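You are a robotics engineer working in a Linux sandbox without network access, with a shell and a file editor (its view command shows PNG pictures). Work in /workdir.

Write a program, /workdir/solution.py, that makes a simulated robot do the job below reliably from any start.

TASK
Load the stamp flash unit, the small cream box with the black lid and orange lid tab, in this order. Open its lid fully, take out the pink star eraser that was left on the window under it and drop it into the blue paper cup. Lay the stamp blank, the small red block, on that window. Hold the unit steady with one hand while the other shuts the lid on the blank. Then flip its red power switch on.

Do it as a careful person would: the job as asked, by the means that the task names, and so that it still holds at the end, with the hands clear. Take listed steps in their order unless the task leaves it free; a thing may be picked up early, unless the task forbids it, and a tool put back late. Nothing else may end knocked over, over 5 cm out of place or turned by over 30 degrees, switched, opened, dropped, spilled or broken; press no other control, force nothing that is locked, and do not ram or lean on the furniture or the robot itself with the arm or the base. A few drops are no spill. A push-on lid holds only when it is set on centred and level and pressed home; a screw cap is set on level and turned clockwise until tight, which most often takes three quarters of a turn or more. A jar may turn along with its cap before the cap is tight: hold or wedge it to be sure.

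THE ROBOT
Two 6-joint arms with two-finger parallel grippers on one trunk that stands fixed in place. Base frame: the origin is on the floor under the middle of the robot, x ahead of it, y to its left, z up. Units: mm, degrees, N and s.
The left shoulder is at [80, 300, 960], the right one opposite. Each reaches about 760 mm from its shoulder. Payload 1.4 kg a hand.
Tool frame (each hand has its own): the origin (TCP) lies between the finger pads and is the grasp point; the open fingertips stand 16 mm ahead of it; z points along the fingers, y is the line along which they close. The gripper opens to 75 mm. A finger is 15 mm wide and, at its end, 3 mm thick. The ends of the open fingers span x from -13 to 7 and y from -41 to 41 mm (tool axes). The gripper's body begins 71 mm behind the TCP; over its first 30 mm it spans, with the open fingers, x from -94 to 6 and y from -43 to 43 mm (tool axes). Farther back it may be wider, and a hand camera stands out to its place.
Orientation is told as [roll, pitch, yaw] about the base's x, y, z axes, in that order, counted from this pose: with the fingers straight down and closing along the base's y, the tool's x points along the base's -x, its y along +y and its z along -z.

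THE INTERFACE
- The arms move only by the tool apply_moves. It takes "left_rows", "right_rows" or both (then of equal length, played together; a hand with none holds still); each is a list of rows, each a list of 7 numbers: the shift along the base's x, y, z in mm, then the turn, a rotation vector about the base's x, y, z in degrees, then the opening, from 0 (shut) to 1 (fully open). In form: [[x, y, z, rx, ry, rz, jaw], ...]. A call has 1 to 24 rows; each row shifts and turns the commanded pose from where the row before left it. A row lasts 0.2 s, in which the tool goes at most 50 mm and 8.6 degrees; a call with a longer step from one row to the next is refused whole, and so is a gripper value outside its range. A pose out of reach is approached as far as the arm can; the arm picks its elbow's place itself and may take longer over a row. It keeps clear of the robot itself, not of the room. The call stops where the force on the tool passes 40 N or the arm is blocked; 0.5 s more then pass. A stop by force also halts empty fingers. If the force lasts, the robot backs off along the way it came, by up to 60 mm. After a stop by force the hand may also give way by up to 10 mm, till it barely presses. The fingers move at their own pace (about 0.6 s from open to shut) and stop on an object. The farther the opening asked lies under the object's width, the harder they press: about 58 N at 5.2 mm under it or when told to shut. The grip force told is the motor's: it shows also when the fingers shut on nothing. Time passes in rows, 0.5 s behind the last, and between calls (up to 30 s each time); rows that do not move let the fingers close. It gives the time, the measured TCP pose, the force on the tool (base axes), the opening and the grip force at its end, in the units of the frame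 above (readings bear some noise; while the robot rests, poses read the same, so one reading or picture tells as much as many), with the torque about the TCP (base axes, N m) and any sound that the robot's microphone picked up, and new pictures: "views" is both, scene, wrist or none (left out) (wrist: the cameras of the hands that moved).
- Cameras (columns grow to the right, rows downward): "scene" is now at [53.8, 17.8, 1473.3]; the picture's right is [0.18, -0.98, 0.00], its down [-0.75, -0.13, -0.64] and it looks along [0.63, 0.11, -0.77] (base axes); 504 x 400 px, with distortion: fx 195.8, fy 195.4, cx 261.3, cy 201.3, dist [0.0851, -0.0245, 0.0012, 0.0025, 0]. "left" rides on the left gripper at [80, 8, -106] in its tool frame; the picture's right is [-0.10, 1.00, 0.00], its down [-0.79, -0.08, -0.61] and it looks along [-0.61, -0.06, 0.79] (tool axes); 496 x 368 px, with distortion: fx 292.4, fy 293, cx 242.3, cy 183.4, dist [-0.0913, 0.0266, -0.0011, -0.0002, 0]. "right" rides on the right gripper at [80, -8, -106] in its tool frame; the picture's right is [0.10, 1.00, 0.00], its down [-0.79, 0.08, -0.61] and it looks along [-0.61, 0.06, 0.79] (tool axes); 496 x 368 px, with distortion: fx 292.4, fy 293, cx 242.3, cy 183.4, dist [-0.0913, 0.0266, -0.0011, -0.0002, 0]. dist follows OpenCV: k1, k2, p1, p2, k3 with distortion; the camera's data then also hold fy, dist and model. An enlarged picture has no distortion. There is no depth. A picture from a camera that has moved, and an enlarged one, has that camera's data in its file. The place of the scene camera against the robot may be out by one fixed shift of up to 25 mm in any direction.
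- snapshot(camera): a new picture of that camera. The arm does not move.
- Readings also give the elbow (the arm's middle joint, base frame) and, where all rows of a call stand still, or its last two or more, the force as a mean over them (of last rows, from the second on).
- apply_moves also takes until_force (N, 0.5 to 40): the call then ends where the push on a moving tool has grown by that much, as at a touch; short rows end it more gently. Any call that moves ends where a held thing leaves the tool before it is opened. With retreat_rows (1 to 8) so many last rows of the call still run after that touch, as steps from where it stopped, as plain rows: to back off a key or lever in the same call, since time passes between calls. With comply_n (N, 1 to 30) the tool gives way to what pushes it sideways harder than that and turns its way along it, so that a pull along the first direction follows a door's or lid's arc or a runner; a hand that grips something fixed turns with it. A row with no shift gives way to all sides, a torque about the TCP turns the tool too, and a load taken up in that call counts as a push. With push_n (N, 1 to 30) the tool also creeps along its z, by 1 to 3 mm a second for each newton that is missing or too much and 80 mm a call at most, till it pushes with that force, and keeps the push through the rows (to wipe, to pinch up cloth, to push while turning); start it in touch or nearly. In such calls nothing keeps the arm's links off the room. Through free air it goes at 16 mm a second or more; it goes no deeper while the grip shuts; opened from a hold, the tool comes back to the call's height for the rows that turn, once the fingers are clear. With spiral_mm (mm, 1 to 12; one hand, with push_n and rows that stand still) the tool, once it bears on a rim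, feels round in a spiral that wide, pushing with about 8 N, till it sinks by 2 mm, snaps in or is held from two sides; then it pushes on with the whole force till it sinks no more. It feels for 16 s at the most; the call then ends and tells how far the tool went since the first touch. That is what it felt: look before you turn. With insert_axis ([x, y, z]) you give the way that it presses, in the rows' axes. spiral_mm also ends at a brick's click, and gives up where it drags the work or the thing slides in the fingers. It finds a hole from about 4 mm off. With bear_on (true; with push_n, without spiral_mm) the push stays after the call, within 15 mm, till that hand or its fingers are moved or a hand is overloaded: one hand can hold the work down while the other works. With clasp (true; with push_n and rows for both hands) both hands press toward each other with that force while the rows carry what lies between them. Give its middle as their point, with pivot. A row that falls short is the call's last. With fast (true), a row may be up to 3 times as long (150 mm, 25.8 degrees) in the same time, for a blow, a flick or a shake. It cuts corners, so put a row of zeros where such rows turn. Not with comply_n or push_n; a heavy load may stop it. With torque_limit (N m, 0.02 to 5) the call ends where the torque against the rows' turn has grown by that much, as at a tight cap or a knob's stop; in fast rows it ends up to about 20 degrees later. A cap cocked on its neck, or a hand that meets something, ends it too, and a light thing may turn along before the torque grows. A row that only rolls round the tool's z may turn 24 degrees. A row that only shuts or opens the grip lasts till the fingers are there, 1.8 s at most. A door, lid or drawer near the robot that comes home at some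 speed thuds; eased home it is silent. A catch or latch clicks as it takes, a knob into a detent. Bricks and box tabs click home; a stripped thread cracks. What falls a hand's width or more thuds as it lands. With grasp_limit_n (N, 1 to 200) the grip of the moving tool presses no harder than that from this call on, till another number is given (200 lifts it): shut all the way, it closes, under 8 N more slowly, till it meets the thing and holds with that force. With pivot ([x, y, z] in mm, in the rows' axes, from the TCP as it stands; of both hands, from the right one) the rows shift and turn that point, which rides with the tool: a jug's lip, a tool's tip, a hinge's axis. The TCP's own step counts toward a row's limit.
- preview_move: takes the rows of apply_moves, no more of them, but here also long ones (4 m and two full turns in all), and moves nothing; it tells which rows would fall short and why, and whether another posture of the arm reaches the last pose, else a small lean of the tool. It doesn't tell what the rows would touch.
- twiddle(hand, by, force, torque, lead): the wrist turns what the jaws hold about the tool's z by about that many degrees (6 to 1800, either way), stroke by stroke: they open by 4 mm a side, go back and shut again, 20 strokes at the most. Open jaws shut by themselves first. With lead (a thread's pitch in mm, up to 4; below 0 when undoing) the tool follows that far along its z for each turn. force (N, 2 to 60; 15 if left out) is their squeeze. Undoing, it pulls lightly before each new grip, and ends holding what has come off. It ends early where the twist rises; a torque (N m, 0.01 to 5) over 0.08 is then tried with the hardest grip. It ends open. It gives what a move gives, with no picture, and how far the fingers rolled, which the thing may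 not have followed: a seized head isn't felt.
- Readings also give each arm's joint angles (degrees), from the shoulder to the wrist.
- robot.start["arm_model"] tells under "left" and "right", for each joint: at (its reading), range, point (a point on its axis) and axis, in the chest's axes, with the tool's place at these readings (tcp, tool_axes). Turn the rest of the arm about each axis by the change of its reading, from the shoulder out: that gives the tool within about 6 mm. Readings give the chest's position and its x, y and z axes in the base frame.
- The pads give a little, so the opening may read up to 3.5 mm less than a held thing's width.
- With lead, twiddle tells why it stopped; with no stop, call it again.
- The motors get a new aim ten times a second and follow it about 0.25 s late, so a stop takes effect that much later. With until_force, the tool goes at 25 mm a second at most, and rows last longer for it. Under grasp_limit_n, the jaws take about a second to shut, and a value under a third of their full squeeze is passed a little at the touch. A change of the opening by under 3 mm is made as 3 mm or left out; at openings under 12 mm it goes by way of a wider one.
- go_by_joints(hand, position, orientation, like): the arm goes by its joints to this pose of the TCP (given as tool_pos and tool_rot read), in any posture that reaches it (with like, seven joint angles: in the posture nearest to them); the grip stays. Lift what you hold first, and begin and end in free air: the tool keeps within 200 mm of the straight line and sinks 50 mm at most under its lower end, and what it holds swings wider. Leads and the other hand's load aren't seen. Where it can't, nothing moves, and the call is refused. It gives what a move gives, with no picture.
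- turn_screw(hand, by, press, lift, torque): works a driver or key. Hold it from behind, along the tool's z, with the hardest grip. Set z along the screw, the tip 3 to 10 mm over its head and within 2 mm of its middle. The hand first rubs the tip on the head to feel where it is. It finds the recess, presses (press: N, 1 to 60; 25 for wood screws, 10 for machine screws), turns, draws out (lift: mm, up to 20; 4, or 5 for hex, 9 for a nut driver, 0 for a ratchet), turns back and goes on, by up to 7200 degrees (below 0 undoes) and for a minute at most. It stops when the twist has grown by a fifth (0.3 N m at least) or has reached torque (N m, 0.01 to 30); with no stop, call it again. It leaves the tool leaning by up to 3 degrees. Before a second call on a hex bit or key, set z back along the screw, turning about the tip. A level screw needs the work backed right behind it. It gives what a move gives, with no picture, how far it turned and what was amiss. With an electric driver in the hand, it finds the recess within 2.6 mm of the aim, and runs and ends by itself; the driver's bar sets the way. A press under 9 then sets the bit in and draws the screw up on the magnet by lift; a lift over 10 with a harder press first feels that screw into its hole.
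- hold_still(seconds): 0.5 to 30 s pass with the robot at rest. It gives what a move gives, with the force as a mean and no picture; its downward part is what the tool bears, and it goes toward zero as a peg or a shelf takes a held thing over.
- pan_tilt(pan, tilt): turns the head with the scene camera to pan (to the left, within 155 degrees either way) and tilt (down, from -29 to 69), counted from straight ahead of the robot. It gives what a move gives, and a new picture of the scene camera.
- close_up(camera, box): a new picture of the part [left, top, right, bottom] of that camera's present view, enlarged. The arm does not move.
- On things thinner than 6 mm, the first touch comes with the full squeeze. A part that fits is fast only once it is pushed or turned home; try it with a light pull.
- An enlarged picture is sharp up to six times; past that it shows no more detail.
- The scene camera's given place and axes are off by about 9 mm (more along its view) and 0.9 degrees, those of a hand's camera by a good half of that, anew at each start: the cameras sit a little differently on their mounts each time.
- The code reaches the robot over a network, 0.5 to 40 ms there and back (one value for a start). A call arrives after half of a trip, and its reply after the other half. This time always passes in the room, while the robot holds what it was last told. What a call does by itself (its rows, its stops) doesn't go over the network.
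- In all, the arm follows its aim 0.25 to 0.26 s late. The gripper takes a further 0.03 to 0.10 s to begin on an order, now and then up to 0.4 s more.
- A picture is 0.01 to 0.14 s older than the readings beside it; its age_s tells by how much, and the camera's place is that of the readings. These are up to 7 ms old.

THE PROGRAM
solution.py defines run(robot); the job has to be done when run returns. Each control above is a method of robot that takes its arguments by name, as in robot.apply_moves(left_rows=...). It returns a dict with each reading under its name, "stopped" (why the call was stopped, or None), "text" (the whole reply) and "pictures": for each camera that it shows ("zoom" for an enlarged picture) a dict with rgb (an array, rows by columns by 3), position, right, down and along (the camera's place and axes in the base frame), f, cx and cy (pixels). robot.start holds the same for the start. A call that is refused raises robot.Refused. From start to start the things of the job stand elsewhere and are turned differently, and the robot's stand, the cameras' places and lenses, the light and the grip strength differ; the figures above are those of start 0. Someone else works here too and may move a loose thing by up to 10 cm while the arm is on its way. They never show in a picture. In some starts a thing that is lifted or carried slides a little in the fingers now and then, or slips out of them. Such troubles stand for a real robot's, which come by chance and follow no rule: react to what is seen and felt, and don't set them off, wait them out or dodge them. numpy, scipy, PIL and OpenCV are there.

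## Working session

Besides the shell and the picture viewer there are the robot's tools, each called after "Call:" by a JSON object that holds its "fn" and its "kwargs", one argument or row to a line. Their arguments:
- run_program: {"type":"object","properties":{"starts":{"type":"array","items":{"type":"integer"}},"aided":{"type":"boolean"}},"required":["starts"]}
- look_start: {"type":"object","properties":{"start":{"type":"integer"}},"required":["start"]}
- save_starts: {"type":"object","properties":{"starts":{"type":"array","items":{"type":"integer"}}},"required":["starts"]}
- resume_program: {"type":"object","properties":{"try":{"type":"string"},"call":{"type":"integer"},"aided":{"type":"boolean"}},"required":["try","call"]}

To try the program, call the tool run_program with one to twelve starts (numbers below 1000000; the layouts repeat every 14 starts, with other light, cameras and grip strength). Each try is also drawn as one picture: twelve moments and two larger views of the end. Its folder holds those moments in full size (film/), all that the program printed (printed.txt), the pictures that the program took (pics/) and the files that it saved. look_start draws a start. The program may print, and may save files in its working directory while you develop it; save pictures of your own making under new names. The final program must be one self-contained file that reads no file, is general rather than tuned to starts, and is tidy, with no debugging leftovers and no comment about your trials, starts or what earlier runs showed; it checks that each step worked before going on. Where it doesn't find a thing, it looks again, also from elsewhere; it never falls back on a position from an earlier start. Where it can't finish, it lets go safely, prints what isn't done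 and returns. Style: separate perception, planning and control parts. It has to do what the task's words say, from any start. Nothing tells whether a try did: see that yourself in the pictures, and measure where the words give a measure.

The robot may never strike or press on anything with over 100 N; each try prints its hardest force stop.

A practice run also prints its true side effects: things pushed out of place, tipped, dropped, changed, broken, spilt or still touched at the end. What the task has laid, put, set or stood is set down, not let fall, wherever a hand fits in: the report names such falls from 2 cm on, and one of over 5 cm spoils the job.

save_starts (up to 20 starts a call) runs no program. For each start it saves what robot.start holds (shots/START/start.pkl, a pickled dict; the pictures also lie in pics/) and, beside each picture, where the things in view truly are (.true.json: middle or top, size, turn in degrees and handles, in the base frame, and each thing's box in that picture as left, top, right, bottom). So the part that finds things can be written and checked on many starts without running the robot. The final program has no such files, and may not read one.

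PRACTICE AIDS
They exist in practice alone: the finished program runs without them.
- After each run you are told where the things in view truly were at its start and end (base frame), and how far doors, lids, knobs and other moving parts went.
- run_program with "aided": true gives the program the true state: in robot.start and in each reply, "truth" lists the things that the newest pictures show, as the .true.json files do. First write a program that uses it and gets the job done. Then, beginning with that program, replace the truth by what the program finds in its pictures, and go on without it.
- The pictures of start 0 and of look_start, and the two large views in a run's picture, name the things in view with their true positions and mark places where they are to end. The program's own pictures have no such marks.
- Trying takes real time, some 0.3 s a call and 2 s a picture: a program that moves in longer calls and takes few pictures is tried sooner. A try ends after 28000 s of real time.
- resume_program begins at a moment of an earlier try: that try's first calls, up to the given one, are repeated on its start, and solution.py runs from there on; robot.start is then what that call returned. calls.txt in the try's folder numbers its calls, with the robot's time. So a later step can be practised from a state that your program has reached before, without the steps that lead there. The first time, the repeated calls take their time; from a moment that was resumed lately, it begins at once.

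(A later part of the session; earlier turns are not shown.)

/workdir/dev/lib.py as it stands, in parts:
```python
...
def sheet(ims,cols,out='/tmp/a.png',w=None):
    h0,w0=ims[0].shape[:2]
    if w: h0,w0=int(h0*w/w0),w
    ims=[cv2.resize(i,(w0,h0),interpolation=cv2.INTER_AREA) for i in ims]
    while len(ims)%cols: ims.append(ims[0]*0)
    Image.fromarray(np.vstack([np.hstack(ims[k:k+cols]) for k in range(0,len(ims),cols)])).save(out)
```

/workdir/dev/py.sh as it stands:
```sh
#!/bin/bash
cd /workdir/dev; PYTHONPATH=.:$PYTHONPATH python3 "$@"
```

Call:
{"fn": "run_program", "kwargs": {
  "starts": [600,601,602,603,604,605,606]
}}

```text
start 600: the program ran to its end; ended at 368 s after 207 calls; force stops 0; side effects: none; picture: runs/048_start600/film.png
truly, at the start (base frame, mm): flash unit lid middle [683.0, -87.0, 991.0], turned to -0.0 degrees (shut 0.0, open 100.0); treat cup middle [475.0, -279.0, 915.0], turned -2.0 degrees; stamp blank middle [573.0, 177.0, 891.0], turned -47.0 degrees; stamp flash unit middle [670.0, -100.0, 931.0], turned -45.0 degrees; stamp flash unit power switch middle [547.0, -124.0, 916.0], turned to -0.0 degrees (shut 0.0, open 48.0); sign pouch middle [520.0, 350.0, 881.0], turned -91.0 degrees; sign pouch middle [524.0, 344.0, 882.0], turned -93.0 degrees; mini notebook drawer middle [631.0, 268.0, 759.0], slid to 0.0 (shut 0.0, open 315.0); bunting flag middle [525.0, -470.0, 880.0], its own corners [[460.0, -415.0, 880.0], [460.0, -525.0, 880.0], [590.0, -525.0, 880.0], [590.0, -415.0, 880.0]], 100% lying open; heat bench ribbon spool drawer middle [631.0, -398.0, 759.0], slid to 0.0 (shut 0.0, open 315.0); laminator middle [760.0, 340.0, 960.0], turned -90.0 degrees; stamp flash unit flash button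 middle [674.0, -195.0, 964.0], slid to -0.0 (shut 0.0, open 3.0); bar tack machine sew button middle [632.0, -540.0, 934.0], slid to -0.0 (shut 0.0, open 3.0); presser foot middle [710.0, -376.0, 995.0], slid to 30.0 (shut 0.0, open 30.0)
truly, at the end (base frame, mm): flash unit lid middle [683.0, -87.0, 992.0], turned to 0.2 degrees (shut 0.0, open 100.0); treat cup middle [475.0, -279.0, 915.0], turned -3.0 degrees; stamp blank middle [673.0, -97.0, 971.0], turned -33.0 degrees; flash window top [672.0, -98.0, 960.0], turned -45.0 degrees; stamp flash unit middle [670.0, -100.0, 931.0], turned -45.0 degrees; stamp flash unit power switch middle [548.0, -123.0, 928.0], turned to 48.0 degrees (shut 0.0, open 48.0); sign pouch middle [520.0, 350.0, 881.0], turned -91.0 degrees; sign pouch middle [524.0, 344.0, 882.0], turned -93.0 degrees; bunting flag middle [525.0, -470.0, 880.0], its own corners [[460.0, -415.0, 880.0], [460.0, -525.0, 880.0], [590.0, -525.0, 880.0], [590.0, -415.0, 880.0]], 100% lying open; laminator power switch middle [630.0, 375.0, 934.0], turned to -0.0 degrees (shut 0.0, open 48.0); bar tack machine sew button middle [632.0, -540.0, 934.0], slid to -0.0 (shut 0.0, open 3.0); tacker needle bar middle [700.0, -405.0, 1026.0], slid to -0.0 (shut 0.0, open 40.0); presser foot middle [710.0, -376.0, 995.0], slid to 30.0 (shut 0.0, open 30.0); bar tack machine power switch middle [637.0, -620.0, 984.0], turned to -0.0 degrees (shut 0.0, open 48.0); thread reel middle [700.0, -540.0, 1154.0], turned -90.0 degrees; stamp flash unit flash button middle [674.0, -195.0, 964.0], slid to -0.0 (shut 0.0, open 3.0)
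truly, parts that move: flash unit lid turns from 0 (shut) to 100 (open) degrees: -0 at the start, -0 to 100 on the way, 0.2 at the end; stamp flash unit power switch turns from 0 (shut) to 48 (open) degrees: -0 at the start, -0 to 48 on the way, 48 at the end; mini notebook drawer slides from 0 (shut) to 315 (open) mm: 0 at the start, 0 to 0 on the way, 0 at the end; heat bench ribbon spool drawer slides from 0 (shut) to 315 (open) mm: 0 at the start, 0 to 0 on the way, 0 at the end; stamp flash unit flash button slides from 0 (shut) to 3 (open) mm: -0 at the start, -0 to -0 on the way, -0 at the end; bar tack machine sew button slides from 0 (shut) to 3 (open) mm: -0 at the start, -0 to -0 on the way, -0 at the end; presser foot slides from 0 (shut) to 30 (open) mm: 30 at the start, 30 to 30 on the way, 30 at the end; laminator power switch turns from 0 (shut) to 48 (open) degrees: -0 at the start, -0 to -0 on the way, -0 at the end
Done: the eraser is in the cup, the blank lies under the shut lid, and the unit is on.

start 601: the program ran to its end; ended at 346 s after 201 calls; force stops 0; side effects: none; picture: runs/048_start601/film.png
truly, at the start (base frame, mm): flash unit lid middle [633.0, 63.0, 991.0], turned to -0.0 degrees (shut 0.0, open 100.0); treat cup middle [510.0, -179.0, 915.0], turned 40.0 degrees; stamp blank middle [492.0, 313.0, 891.0], turned 101.0 degrees; stamp flash unit middle [620.0, 50.0, 931.0], turned -45.0 degrees; stamp flash unit power switch middle [497.0, 26.0, 916.0], turned to -0.0 degrees (shut 0.0, open 48.0); bunting flag middle [475.0, -320.0, 880.0], its own corners [[410.0, -265.0, 880.0], [410.0, -375.0, 880.0], [540.0, -375.0, 880.0], [540.0, -265.0, 880.0]], 100% lying open; sign pouch middle [474.0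, 494.0, 882.0], turned -93.0 degrees; sign pouch middle [470.0, 500.0, 881.0], turned -91.0 degrees; bar tack machine sew button middle [582.0, -390.0, 934.0], slid to -0.0 (shut 0.0, open 3.0); heat bench ribbon spool drawer middle [581.0, -248.0, 759.0], slid to 0.0 (shut 0.0, open 315.0); mini notebook drawer middle [581.0, 418.0, 759.0], slid to 0.0 (shut 0.0, open 315.0); bar tack machine power switch middle [587.0, -470.0, 984.0], turned to -0.0 degrees (shut 0.0, open 48.0); laminator power switch middle [580.0, 525.0, 934.0], turned to -0.0 degrees (shut 0.0, open 48.0); presser foot middle [660.0, -226.0, 995.0], slid to 30.0 (shut 0.0, open 30.0); stamp flash unit flash button middle [624.0, -45.0, 964.0], slid to -0.0 (shut 0.0, open 3.0); thread reel middle [650.0, -390.0, 1154.0], turned -90.0 degrees
truly, at the end (base frame, mm): flash unit lid middle [633.0, 63.0, 992.0], turned to 0.3 degrees (shut 0.0, open 100.0); treat cup middle [509.0, -179.0, 915.0], turned 40.0 degrees; stamp blank middle [626.0, 52.0, 971.0], turned 68.0 degrees; flash window top [622.0, 52.0, 960.0], turned -45.0 degrees; stamp flash unit middle [620.0, 50.0, 931.0], turned -45.0 degrees; stamp flash unit power switch middle [497.0, 26.0, 928.0], turned to 47.6 degrees (shut 0.0, open 48.0); bunting flag middle [475.0, -320.0, 880.0], its own corners [[410.0, -265.0, 880.0], [410.0, -375.0, 880.0], [540.0, -375.0, 880.0], [540.0, -265.0, 880.0]], 100% lying open; bar tack machine power switch middle [587.0, -470.0, 984.0], turned to -0.0 degrees (shut 0.0, open 48.0); sign pouch middle [474.0, 494.0, 882.0], turned -93.0 degrees; sign pouch middle [470.0, 500.0, 881.0], turned -91.0 degrees; bar tack machine sew button middle [582.0, -390.0, 934.0], slid to -0.0 (shut 0.0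, open 3.0); thread reel middle [650.0, -390.0, 1154.0], turned -90.0 degrees; laminator power switch middle [580.0, 525.0, 934.0], turned to -0.0 degrees (shut 0.0, open 48.0); tacker handwheel middle [650.0, -523.0, 1085.0], turned to 0.0 degrees (shut 0.0, open 360.0); tacker needle bar middle [650.0, -255.0, 1026.0], slid to -0.0 (shut 0.0, open 40.0); presser foot middle [660.0, -226.0, 995.0], slid to 30.0 (shut 0.0, open 30.0)
truly, parts that move: flash unit lid turns from 0 (shut) to 100 (open) degrees: -0 at the start, -0 to 100 on the way, 0.3 at the end; stamp flash unit power switch turns from 0 (shut) to 48 (open) degrees: -0 at the start, -0 to 47.6 on the way, 47.6 at the end; bar tack machine sew button slides from 0 (shut) to 3 (open) mm: -0 at the start, -0 to -0 on the way, -0 at the end; heat bench ribbon spool drawer slides from 0 (shut) to 315 (open) mm: 0 at the start, 0 to 0 on the way, 0 at the end; mini notebook drawer slides from 0 (shut) to 315 (open) mm: 0 at the start, 0 to 0 on the way, 0 at the end; bar tack machine power switch turns from 0 (shut) to 48 (open) degrees: -0 at the start, -0 to -0 on the way, -0 at the end; laminator power switch turns from 0 (shut) to 48 (open) degrees: -0 at the start, -0 to -0 on the way, -0 at the end; presser foot slides from 0 (shut) to 30 (open) mm: 30 at the start, 30 to 30 on the way, 30 at the end
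Done: the eraser is in the cup, the blank lies under the shut lid, and the unit is on.

start 602: the program ran to its end; ended at 361 s after 204 calls; force stops 0; side effects: none; picture: runs/048_start602/film.png
truly, at the start (base frame, mm): flash unit lid middle [683.0, 113.0, 991.0], turned to -0.0 degrees (shut 0.0, open 100.0); treat cup middle [503.0, -138.0, 915.0], turned -123.0 degrees; stamp blank middle [491.0, 156.0, 891.0], turned -154.0 degrees; stamp flash unit middle [670.0, 100.0, 931.0], turned -45.0 degrees; stamp flash unit power switch middle [547.0, 76.0, 916.0], turned to -0.0 degrees (shut 0.0, open 48.0); bunting flag middle [525.0, -270.0, 880.0], its own corners [[460.0, -215.0, 880.0], [460.0, -325.0, 880.0], [590.0, -325.0, 880.0], [590.0, -215.0, 880.0]], 100% lying open; sign pouch middle [524.0, 544.0, 882.0], turned -93.0 degrees; sign pouch middle [520.0, 550.0, 881.0], turned -91.0 degrees; heat bench ribbon spool drawer middle [631.0, -198.0, 759.0], slid to 0.0 (shut 0.0, open 315.0); mini notebook drawer middle [631.0, 468.0, 759.0], slid to 0.0 (shut 0.0, open 315.0); presser foot middle [710.0, -176.0, 995.0], slid to 30.0 (shut 0.0, open 30.0); tacker handwheel middle [700.0, -473.0, 1085.0], turned to 0.0 degrees (shut 0.0, open 360.0); thread reel middle [700.0, -340.0, 1154.0], turned -90.0 degrees; stamp flash unit flash button middle [674.0, 5.0, 964.0], slid to -0.0 (shut 0.0, open 3.0); laminator middle [760.0, 540.0, 960.0], turned -90.0 degrees
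truly, at the end (base frame, mm): flash unit lid middle [683.0, 113.0, 992.0], turned to 0.2 degrees (shut 0.0, open 100.0); treat cup middle [503.0, -138.0, 915.0], turned -123.0 degrees; stamp blank middle [673.0, 105.0, 971.0], turned 163.0 degrees; flash window top [672.0, 102.0, 960.0], turned -45.0 degrees; stamp flash unit middle [670.0, 100.0, 931.0], turned -45.0 degrees; stamp flash unit power switch middle [548.0, 77.0, 928.0], turned to 48.0 degrees (shut 0.0, open 48.0); bunting flag middle [525.0, -270.0, 880.0], its own corners [[460.0, -215.0, 880.0], [460.0, -325.0, 880.0], [590.0, -325.0, 880.0], [590.0, -215.0, 880.0]], 100% lying open; bar tack machine power switch middle [637.0, -420.0, 984.0], turned to -0.0 degrees (shut 0.0, open 48.0); sign pouch middle [524.0, 544.0, 882.0], turned -93.0 degrees; sign pouch middle [520.0, 550.0, 881.0], turned -91.0 degrees; bar tack machine sew button middle [632.0, -340.0, 934.0], slid to -0.0 (shut 0.0, open 3.0); tacker handwheel middle [700.0, -473.0, 1085.0], turned to 0.0 degrees (shut 0.0, open 360.0); thread reel middle [700.0, -340.0, 1154.0], turned -90.0 degrees; laminator power switch middle [630.0, 575.0, 934.0], turned to -0.0 degrees (shut 0.0, open 48.0); tacker needle bar middle [700.0, -205.0, 1026.0], slid to -0.0 (shut 0.0, open 40.0); presser foot middle [710.0, -176.0, 995.0], slid to 30.0 (shut 0.0, open 30.0)
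truly, parts that move: flash unit lid turns from 0 (shut) to 100 (open) degrees: -0 at the start, -0 to 100 on the way, 0.2 at the end; stamp flash unit power switch turns from 0 (shut) to 48 (open) degrees: -0 at the start, -0 to 48 on the way, 48 at the end; heat bench ribbon spool drawer slides from 0 (shut) to 315 (open) mm: 0 at the start, 0 to 0 on the way, 0 at the end; mini notebook drawer slides from 0 (shut) to 315 (open) mm: 0 at the start, 0 to 0 on the way, 0 at the end; presser foot slides from 0 (shut) to 30 (open) mm: 30 at the start, 30 to 30 on the way, 30 at the end; tacker handwheel turns from 0 (shut) to 360 (open) degrees: 0 at the start, 0 to 0 on the way, 0 at the end; stamp flash unit flash button slides from 0 (shut) to 3 (open) mm: -0 at the start, -0 to -0 on the way, -0 at the end; laminator power switch turns from 0 (shut) to 48 (open) degrees: -0 at the start, -0 to -0 on the way, -0 at the end
Done: the eraser is in the cup, the blank lies under the shut lid, and the unit is on.

start 603: the program ran to its end; ended at 357 s after 204 calls; force stops 0; side effects: none; picture: runs/048_start603/film.png
truly, at the start (base frame, mm): flash unit lid middle [683.0, -87.0, 991.0], turned to -0.0 degrees (shut 0.0, open 100.0); treat cup middle [570.0, -331.0, 915.0], turned 92.0 degrees; stamp blank middle [581.0, 103.0, 891.0], turned 90.0 degrees; stamp flash unit middle [670.0, -100.0, 931.0], turned -45.0 degrees; stamp flash unit power switch middle [547.0, -124.0, 916.0], turned to -0.0 degrees (shut 0.0, open 48.0); sign pouch middle [520.0, 350.0, 881.0], turned -91.0 degrees; sign pouch middle [524.0, 344.0, 882.0], turned -93.0 degrees; bunting flag middle [525.0, -470.0, 880.0], its own corners [[460.0, -415.0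, 880.0], [460.0, -525.0, 880.0], [590.0, -525.0, 880.0], [590.0, -415.0, 880.0]], 100% lying open; mini notebook drawer middle [631.0, 268.0, 759.0], slid to 0.0 (shut 0.0, open 315.0); heat bench ribbon spool drawer middle [631.0, -398.0, 759.0], slid to 0.0 (shut 0.0, open 315.0); stamp flash unit flash button middle [674.0, -195.0, 964.0], slid to -0.0 (shut 0.0, open 3.0); presser foot middle [710.0, -376.0, 995.0], slid to 30.0 (shut 0.0, open 30.0); laminator middle [760.0, 340.0, 960.0], turned -90.0 degrees; bar tack machine power switch middle [637.0, -620.0, 984.0], turned to -0.0 degrees (shut 0.0, open 48.0)
truly, at the end (base frame, mm): flash unit lid middle [683.0, -87.0, 992.0], turned to 0.2 degrees (shut 0.0, open 100.0); treat cup middle [570.0, -331.0, 915.0], turned 92.0 degrees; stamp blank middle [674.0, -99.0, 971.0], turned 54.0 degrees; flash window top [672.0, -98.0, 960.0], turned -45.0 degrees; stamp flash unit middle [670.0, -100.0, 931.0], turned -45.0 degrees; stamp flash unit power switch middle [548.0, -123.0, 928.0], turned to 48.0 degrees (shut 0.0, open 48.0); sign pouch middle [520.0, 350.0, 881.0], turned -91.0 degrees; sign pouch middle [524.0, 344.0, 882.0], turned -93.0 degrees; bunting flag middle [525.0, -470.0, 880.0], its own corners [[460.0, -415.0, 880.0], [460.0, -525.0, 880.0], [590.0, -525.0, 880.0], [590.0, -415.0, 880.0]], 100% lying open; laminator power switch middle [630.0, 375.0, 934.0], turned to -0.0 degrees (shut 0.0, open 48.0); tacker needle bar middle [700.0, -405.0, 1026.0], slid to -0.0 (shut 0.0, open 40.0); bar tack machine sew button middle [632.0, -540.0, 934.0], slid to -0.0 (shut 0.0, open 3.0); presser foot middle [710.0, -376.0, 995.0], slid to 30.0 (shut 0.0, open 30.0); stamp flash unit flash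 button middle [674.0, -195.0, 964.0], slid to -0.0 (shut 0.0, open 3.0); bar tack machine power switch middle [637.0, -620.0, 984.0], turned to -0.0 degrees (shut 0.0, open 48.0); thread reel middle [700.0, -540.0, 1154.0], turned -90.0 degrees
truly, parts that move: flash unit lid turns from 0 (shut) to 100 (open) degrees: -0 at the start, -0 to 100 on the way, 0.2 at the end; stamp flash unit power switch turns from 0 (shut) to 48 (open) degrees: -0 at the start, -0 to 48 on the way, 48 at the end; mini notebook drawer slides from 0 (shut) to 315 (open) mm: 0 at the start, 0 to 0 on the way, 0 at the end; heat bench ribbon spool drawer slides from 0 (shut) to 315 (open) mm: 0 at the start, 0 to 0 on the way, 0 at the end; stamp flash unit flash button slides from 0 (shut) to 3 (open) mm: -0 at the start, -0 to -0 on the way, -0 at the end; presser foot slides from 0 (shut) to 30 (open) mm: 30 at the start, 30 to 30 on the way, 30 at the end; bar tack machine power switch turns from 0 (shut) to 48 (open) degrees: -0 at the start, -0 to -0 on the way, -0 at the end; laminator power switch turns from 0 (shut) to 48 (open) degrees: -0 at the start, -0 to -0 on the way, -0 at the end
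Done: the eraser is in the cup, the blank lies under the shut lid, and the unit is on.

start 604: the program ran to its end; ended at 565 s after 311 calls; force stops 0; side effects: none; picture: runs/048_start604/film.png
truly, at the start (base frame, mm): flash unit lid middle [633.0, -37.0, 991.0], turned to -0.0 degrees (shut 0.0, open 100.0); treat cup middle [476.0, -292.0, 915.0], turned -103.0 degrees; stamp blank middle [477.0, 172.0, 891.0], turned -12.0 degrees; stamp flash unit middle [620.0, -50.0, 931.0], turned -45.0 degrees; stamp flash unit power switch middle [497.0, -74.0, 916.0], turned to -0.0 degrees (shut 0.0, open 48.0); sign pouch middle [470.0, 400.0, 881.0], turned -91.0 degrees; sign pouch middle [474.0, 394.0, 882.0], turned -93.0 degrees; bunting flag middle [475.0, -420.0, 880.0], its own corners [[410.0, -365.0, 880.0], [410.0, -475.0, 880.0], [540.0, -475.0, 880.0], [540.0, -365.0, 880.0]], 100% lying open; mini notebook drawer middle [581.0, 318.0, 759.0], slid to 0.0 (shut 0.0, open 315.0); heat bench ribbon spool drawer middle [581.0, -348.0, 759.0], slid to 0.0 (shut 0.0, open 315.0); laminator power switch middle [580.0, 425.0, 934.0], turned to -0.0 degrees (shut 0.0, open 48.0); bar tack machine sew button middle [582.0, -490.0, 934.0], slid to -0.0 (shut 0.0, open 3.0); stamp flash unit flash button middle [624.0, -145.0, 964.0], slid to -0.0 (shut 0.0, open 3.0); presser foot middle [660.0, -326.0, 995.0], slid to 30.0 (shut 0.0, open 30.0); bar tack machine power switch middle [587.0, -570.0, 984.0], turned to -0.0 degrees (shut 0.0, open 48.0); laminator middle [710.0, 390.0, 960.0], turned -90.0 degrees
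truly, at the end (base frame, mm): flash unit lid middle [633.0, -37.0, 992.0], turned to 0.3 degrees (shut 0.0, open 100.0); treat cup middle [476.0, -292.0, 915.0], turned -103.0 degrees; stamp blank middle [629.0, -42.0, 971.0], turned -65.0 degrees; flash window top [622.0, -48.0, 960.0], turned -45.0 degrees; stamp flash unit middle [620.0, -50.0, 931.0], turned -45.0 degrees; stamp flash unit power switch middle [498.0, -73.0, 928.0], turned to 48.0 degrees (shut 0.0, open 48.0); bunting flag middle [475.0, -420.0, 880.0], its own corners [[410.0, -365.0, 880.0], [410.0, -475.0, 880.0], [540.0, -475.0, 880.0], [540.0, -365.0, 880.0]], 100% lying open; sign pouch middle [470.0, 400.0, 881.0], turned -91.0 degrees; sign pouch middle [474.0, 394.0, 882.0], turned -93.0 degrees; laminator power switch middle [580.0, 425.0, 934.0], turned to -0.0 degrees (shut 0.0, open 48.0); bar tack machine sew button middle [582.0, -490.0, 934.0], slid to -0.0 (shut 0.0, open 3.0); bar tack machine power switch middle [587.0, -570.0, 984.0], turned to -0.0 degrees (shut 0.0, open 48.0); tacker needle bar middle [650.0, -355.0, 1026.0], slid to -0.0 (shut 0.0, open 40.0); thread reel middle [650.0, -490.0, 1154.0], turned -90.0 degrees; presser foot middle [660.0, -326.0, 995.0], slid to 30.0 (shut 0.0, open 30.0); tacker handwheel middle [650.0, -623.0, 1085.0], turned to 0.0 degrees (shut 0.0, open 360.0)
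truly, parts that move: flash unit lid turns from 0 (shut) to 100 (open) degrees: -0 at the start, -0 to 100 on the way, 0.3 at the end; stamp flash unit power switch turns from 0 (shut) to 48 (open) degrees: -0 at the start, -0 to 48 on the way, 48 at the end; mini notebook drawer slides from 0 (shut) to 315 (open) mm: 0 at the start, 0 to 0 on the way, 0 at the end; heat bench ribbon spool drawer slides from 0 (shut) to 315 (open) mm: 0 at the start, 0 to 0 on the way, 0 at the end; laminator power switch turns from 0 (shut) to 48 (open) degrees: -0 at the start, -0 to -0 on the way, -0 at the end; bar tack machine sew button slides from 0 (shut) to 3 (open) mm: -0 at the start, -0 to -0 on the way, -0 at the end; stamp flash unit flash button slides from 0 (shut) to 3 (open) mm: -0 at the start, -0 to -0 on the way, -0 at the end; presser foot slides from 0 (shut) to 30 (open) mm: 30 at the start, 30 to 30 on the way, 30 at the end
shut_lid: the blank is not seen under the lid where it was laid
Done: the eraser is in the cup, the blank lies under the shut lid, and the unit is on.

start 605: the program ran to its end; ended at 378 s after 209 calls; force stops 0; side effects: none; picture: runs/048_start605/film.png
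truly, at the start (base frame, mm): flash unit lid middle [733.0, 63.0, 991.0], turned to -0.0 degrees (shut 0.0, open 100.0); treat cup middle [603.0, -145.0, 915.0], turned 93.0 degrees; stamp blank middle [631.0, 254.0, 891.0], turned 91.0 degrees; stamp flash unit middle [720.0, 50.0, 931.0], turned -45.0 degrees; stamp flash unit power switch middle [597.0, 26.0, 916.0], turned to -0.0 degrees (shut 0.0, open 48.0); bunting flag middle [575.0, -320.0, 880.0], its own corners [[510.0, -265.0, 880.0], [510.0, -375.0, 880.0], [640.0, -375.0, 880.0], [640.0, -265.0, 880.0]], 100% lying open; sign pouch middle [574.0, 494.0, 882.0], turned -93.0 degrees; sign pouch middle [570.0, 500.0, 881.0], turned -91.0 degrees; heat bench ribbon spool drawer middle [681.0, -248.0, 759.0], slid to 0.0 (shut 0.0, open 315.0); mini notebook drawer middle [681.0, 418.0, 759.0], slid to 0.0 (shut 0.0, open 315.0); bar tack machine power switch middle [687.0, -470.0, 984.0], turned to -0.0 degrees (shut 0.0, open 48.0); presser foot middle [760.0, -226.0, 995.0], slid to 30.0 (shut 0.0, open 30.0); stamp flash unit flash button middle [724.0, -45.0, 964.0], slid to -0.0 (shut 0.0, open 3.0)
truly, at the end (base frame, mm): flash unit lid middle [733.0, 63.0, 992.0], turned to 0.2 degrees (shut 0.0, open 100.0); treat cup middle [603.0, -145.0, 915.0], turned 93.0 degrees; stamp blank middle [726.0, 53.0, 971.0], turned 69.0 degrees; flash window top [722.0, 52.0, 960.0], turned -45.0 degrees; stamp flash unit middle [720.0, 50.0, 931.0], turned -45.0 degrees; stamp flash unit power switch middle [598.0, 27.0, 928.0], turned to 48.0 degrees (shut 0.0, open 48.0); bunting flag middle [575.0, -320.0, 880.0], its own corners [[510.0, -265.0, 880.0], [510.0, -375.0, 880.0], [640.0, -375.0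, 880.0], [640.0, -265.0, 880.0]], 100% lying open; sign pouch middle [570.0, 500.0, 881.0], turned -91.0 degrees; sign pouch middle [574.0, 494.0, 882.0], turned -93.0 degrees; bar tack machine power switch middle [687.0, -470.0, 984.0], turned to -0.0 degrees (shut 0.0, open 48.0); bar tack machine sew button middle [682.0, -390.0, 934.0], slid to -0.0 (shut 0.0, open 3.0); laminator power switch middle [680.0, 525.0, 934.0], turned to -0.0 degrees (shut 0.0, open 48.0); thread reel middle [750.0, -390.0, 1154.0], turned -90.0 degrees; tacker needle bar middle [750.0, -255.0, 1026.0], slid to -0.0 (shut 0.0, open 40.0); tacker handwheel middle [750.0, -523.0, 1085.0], turned to 0.0 degrees (shut 0.0, open 360.0)
truly, parts that move: flash unit lid turns from 0 (shut) to 100 (open) degrees: -0 at the start, -0 to 100 on the way, 0.2 at the end; stamp flash unit power switch turns from 0 (shut) to 48 (open) degrees: -0 at the start, -0 to 48 on the way, 48 at the end; heat bench ribbon spool drawer slides from 0 (shut) to 315 (open) mm: 0 at the start, 0 to 0 on the way, 0 at the end; mini notebook drawer slides from 0 (shut) to 315 (open) mm: 0 at the start, 0 to 0 on the way, 0 at the end; bar tack machine power switch turns from 0 (shut) to 48 (open) degrees: -0 at the start, -0 to -0 on the way, -0 at the end; presser foot slides from 0 (shut) to 30 (open) mm: 30 at the start, 30 to 30 on the way, 30 at the end; stamp flash unit flash button slides from 0 (shut) to 3 (open) mm: -0 at the start, -0 to -0 on the way, -0 at the end; laminator power switch turns from 0 (shut) to 48 (open) degrees: -0 at the start, -0 to -0 on the way, -0 at the end
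Done: the eraser is in the cup, the blank lies under the shut lid, and the unit is on.

start 606: the program ran to its end; ended at 359 s after 204 calls; force stops 0; side effects: none; picture: runs/048_start606/film.png
truly, at the start (base frame, mm): flash unit lid middle [733.0, 63.0, 991.0], turned to -0.0 degrees (shut 0.0, open 100.0); treat cup middle [567.0, -211.0, 915.0], turned 147.0 degrees; stamp blank middle [595.0, 232.0, 891.0], turned -72.0 degrees; stamp flash unit middle [720.0, 50.0, 931.0], turned -45.0 degrees; stamp flash unit power switch middle [597.0, 26.0, 916.0], turned to -0.0 degrees (shut 0.0, open 48.0); bunting flag middle [575.0, -320.0, 880.0], its own corners [[510.0, -265.0, 880.0], [510.0, -375.0, 880.0], [640.0, -375.0, 880.0], [640.0, -265.0, 880.0]], 100% lying open; sign pouch middle [574.0, 494.0, 882.0], turned -93.0 degrees; sign pouch middle [570.0, 500.0, 881.0], turned -91.0 degrees; heat bench ribbon spool drawer middle [681.0, -248.0, 759.0], slid to 0.0 (shut 0.0, open 315.0); mini notebook drawer middle [681.0, 418.0, 759.0], slid to 0.0 (shut 0.0, open 315.0); bar tack machine power switch middle [687.0, -470.0, 984.0], turned to -0.0 degrees (shut 0.0, open 48.0); laminator power switch middle [680.0, 525.0, 934.0], turned to -0.0 degrees (shut 0.0, open 48.0); presser foot middle [760.0, -226.0, 995.0], slid to 30.0 (shut 0.0, open 30.0); stamp flash unit flash button middle [724.0, -45.0, 964.0], slid to -0.0 (shut 0.0, open 3.0)
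truly, at the end (base frame, mm): flash unit lid middle [733.0, 63.0, 992.0], turned to 0.3 degrees (shut 0.0, open 100.0); treat cup middle [567.0, -211.0, 915.0], turned 147.0 degrees; stamp blank middle [724.0, 54.0, 971.0], turned -111.0 degrees; flash window top [722.0, 52.0, 960.0], turned -45.0 degrees; stamp flash unit middle [720.0, 50.0, 931.0], turned -45.0 degrees; stamp flash unit power switch middle [598.0, 27.0, 928.0], turned to 48.0 degrees (shut 0.0, open 48.0); bunting flag middle [575.0, -320.0, 880.0], its own corners [[510.0, -265.0, 880.0], [510.0, -375.0, 880.0], [640.0, -375.0, 880.0], [640.0, -265.0, 880.0]], 100% lying open; sign pouch middle [574.0, 494.0, 882.0], turned -93.0 degrees; sign pouch middle [570.0, 500.0, 881.0], turned -91.0 degrees; bar tack machine power switch middle [687.0, -470.0, 984.0], turned to -0.0 degrees (shut 0.0, open 48.0); bar tack machine sew button middle [682.0, -390.0, 934.0], slid to -0.0 (shut 0.0, open 3.0); laminator power switch middle [680.0, 525.0, 934.0], turned to -0.0 degrees (shut 0.0, open 48.0); thread reel middle [750.0, -390.0, 1154.0], turned -90.0 degrees; tacker handwheel middle [750.0, -523.0, 1085.0], turned to 0.0 degrees (shut 0.0, open 360.0); tacker needle bar middle [750.0, -255.0, 1026.0], slid to -0.0 (shut 0.0, open 40.0); presser foot middle [760.0, -226.0, 995.0], slid to 30.0 (shut 0.0, open 30.0)
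truly, parts that move: flash unit lid turns from 0 (shut) to 100 (open) degrees: -0 at the start, -0 to 100 on the way, 0.3 at the end; stamp flash unit power switch turns from 0 (shut) to 48 (open) degrees: -0 at the start, -0 to 48 on the way, 48 at the end; heat bench ribbon spool drawer slides from 0 (shut) to 315 (open) mm: 0 at the start, 0 to 0 on the way, 0 at the end; mini notebook drawer slides from 0 (shut) to 315 (open) mm: 0 at the start, 0 to 0 on the way, 0 at the end; bar tack machine power switch turns from 0 (shut) to 48 (open) degrees: -0 at the start, -0 to -0 on the way, -0 at the end; laminator power switch turns from 0 (shut) to 48 (open) degrees: -0 at the start, -0 to -0 on the way, -0 at the end; presser foot slides from 0 (shut) to 30 (open) mm: 30 at the start, 30 to 30 on the way, 30 at the end; stamp flash unit flash button slides from 0 (shut) to 3 (open) mm: -0 at the start, -0 to -0 on the way, -0 at the end
Done: the eraser is in the cup, the blank lies under the shut lid, and the unit is on.
```

```bash
cd /workdir && md5sum solution.py dev/final_v4.py && ls runs | tail -9 && cat dev/lib.py | head -40 && for r in runs/048_start60*; do echo $r $(ls $r/pics/*.png | wc -l); done; ls runs/048_start604/pics/*.png | xargs -n1 basename | tr '\n' ' '; echo; ls runs/048_start600/pics/*.png | xargs -n1 basename | tr '\n' ' '
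```

```text
6b6ce84da393a0427e39a34d64a8ac1f  solution.py
6b6ce84da393a0427e39a34d64a8ac1f  dev/final_v4.py
046_start513
047_start511
048_start600
048_start601
048_start602
048_start603
048_start604
048_start605
048_start606
import glob,pickle,sys,os
for f in sorted(glob.glob('/workdir/src/[a-z]_*.py')): exec(compile(open(f).read(),f,'exec'))
np.set_printoptions(suppress=True, precision=1, linewidth=220)
from PIL import Image
def load(run): return pickle.load(open(glob.glob(f'/workdir/runs/{run}*')[0]+'/log.pkl','rb'))
def rpose(r,h): return Pose(r[h+'_tool_pos'],Rotation.from_euler('xyz',r[h+'_tool_rot'],degrees=True).as_matrix()@FINGERS_DOWN)
def draw(view,parts,scale=1):
    im=cv2.resize(view.rgb,None,fx=scale,fy=scale,interpolation=cv2.INTER_CUBIC); o=Outline(view,parts,3)
    for p,s in zip(o.pixels,view.shows(o.pixels)): cv2.circle(im,tuple(np.round((p+.5)*scale-.5).astype(int)),1 if scale>1 else 0,(0,255,0) if s else (255,0,255),-1)
    return im
def sheet(ims,cols,out='/tmp/a.png',w=None):
    h0,w0=ims[0].shape[:2]
    if w: h0,w0=int(h0*w/w0),w
    ims=[cv2.resize(i,(w0,h0),interpolation=cv2.INTER_AREA) for i in ims]
    while len(ims)%cols: ims.append(ims[0]*0)
    Image.fromarray(np.vstack([np.hstack(ims[k:k+cols]) for k in range(0,len(ims),cols)])).save(out)
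runs/048_start600 60
runs/048_start601 59
runs/048_start602 59
runs/048_start603 60
runs/048_start604 81
runs/048_start605 61
runs/048_start606 60
000_left.png 000_right.png 000_scene.png 005_left.png 010_right.png 011_scene.png 012_scene.png 013_zoom.png 014_scene.png 015_zoom.png 016_scene.png 017_zoom.png 020_left.png 025_right.png 028_zoom.png 031_left.png 034_left.png 069_zoom.png 070_zoom.png 071_scene.png 072_zoom.png 073_scene.png 074_zoom.png 077_right.png 080_right.png 083_right.png 094_right.png 096_right.png 102_scene.png 103_zoom.png 104_zoom.png 107_right.png 112_zoom.png 113_scene.png 114_zoom.png 116_left.png 120_left.png 122_left.png 132_left.png 140_scene.png 141_zoom.png 142_zoom.png 144_left.png 147_left.png 153_right.png 156_right.png 160_scene.png 161_zoom.png 193_zoom.png 195_left.png 199_zoom.png 201_left.png 203_left.png 234_zoom.png 235_scene.png 236_zoom.png 238_right.png 242_right.png 245_right.png 253_right.png 261_scene.png 262_zoom.png 263_zoom.png 265_left.png 267_left.png 274_right.png 276_right.png 281_scene.png 282_zoom.png 313_zoom.png 315_left.png 320_right.png 323_zoom.png 324_zoom.png 325_scene.png 326_zoom.png 328_right.png 330_right.png 332_right.png 351_zoom.png 352_zoom.png 
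000_left.png 000_right.png 000_scene.png 005_left.png 010_right.png 011_scene.png 012_scene.png 013_zoom.png 014_scene.png 015_zoom.png 016_scene.png 017_zoom.png 020_left.png 025_right.png 029_zoom.png 032_left.png 035_left.png 073_zoom.png 074_zoom.png 075_scene.png 076_zoom.png 077_scene.png 078_zoom.png 081_right.png 084_right.png 087_right.png 099_right.png 102_right.png 108_scene.png 109_zoom.png 110_zoom.png 113_right.png 118_zoom.png 119_scene.png 120_zoom.png 122_left.png 126_left.png 128_left.png 140_left.png 149_scene.png 150_zoom.png 151_zoom.png 153_left.png 156_left.png 162_right.png 165_right.png 169_scene.png 170_zoom.png 205_zoom.png 207_left.png 212_right.png 215_zoom.png 216_zoom.png 217_scene.png 218_zoom.png 220_right.png 222_right.png 225_right.png 242_zoom.png 243_zoom.png 
```

View /workdir/runs/048_start604/film.png

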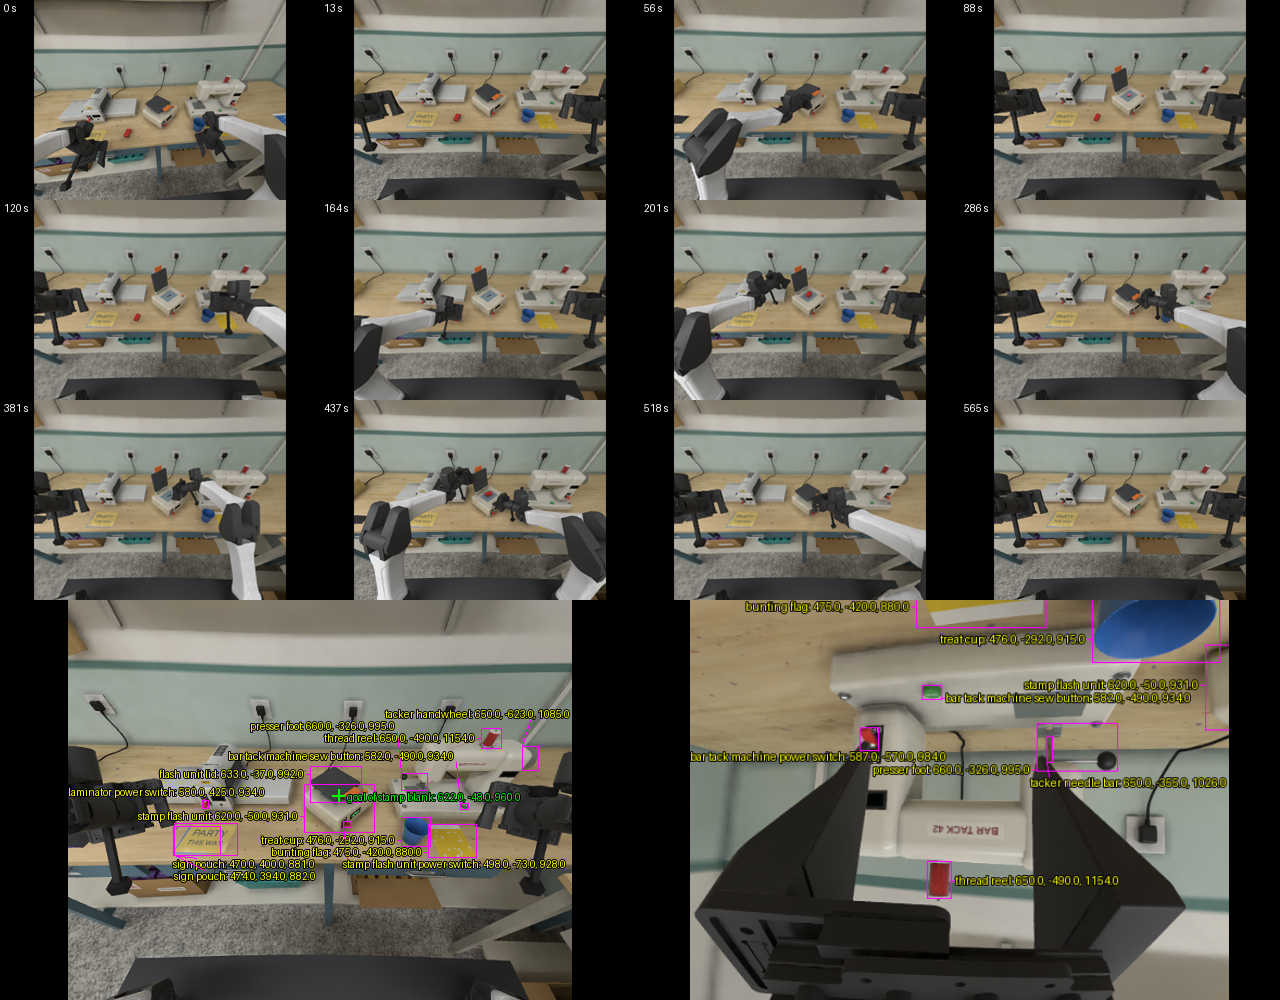

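```bash
cd /workdir && cat > /tmp/x.py <<'E'
from lib import *
r='/workdir/runs/048_start604/pics/'
ims=[]
for n in '141_zoom 161_zoom 193_zoom 195_left 236_zoom 262_zoom 282_zoom 315_left'.split():
    im=np.array(Image.open(r+n+'.png').convert('RGB').resize((400,310))); cv2.putText(im,n,(5,20),0,0.6,(255,255,0),2); ims.append(im)
sheet(ims,4,'/tmp/a.png')
E
dev/py.sh /tmp/x.py; cat > dev/cups.py <<'E'
from lib import *
ims=[]
for r in sorted(glob.glob(f'/workdir/runs/{sys.argv[1]}')):
    names=sorted(os.path.basename(p)[:-4] for p in glob.glob(r+'/pics/*.png'))
    # the look into the cup is the last picture before the zoom/scene/zoom that begins the next step
    k=next(i for i in range(26,len(names)-3) if [n[4:] for n in names[i:i+3]]==['scene','zoom','zoom'])
    n=names[k+3] if names[k+3][4:] in ('right','left') else names[k+2]
    im=np.array(Image.open(f'{r}/pics/{n}.png').convert('RGB').resize((400,300))); cv2.putText(im,r[-3:]+' '+n,(5,20),0,0.6,(255,255,0),2); ims.append(im)
sheet(ims,4,'/tmp/b.png')
E
dev/py.sh cups.py '048_*'
```

```text
(no output)
```

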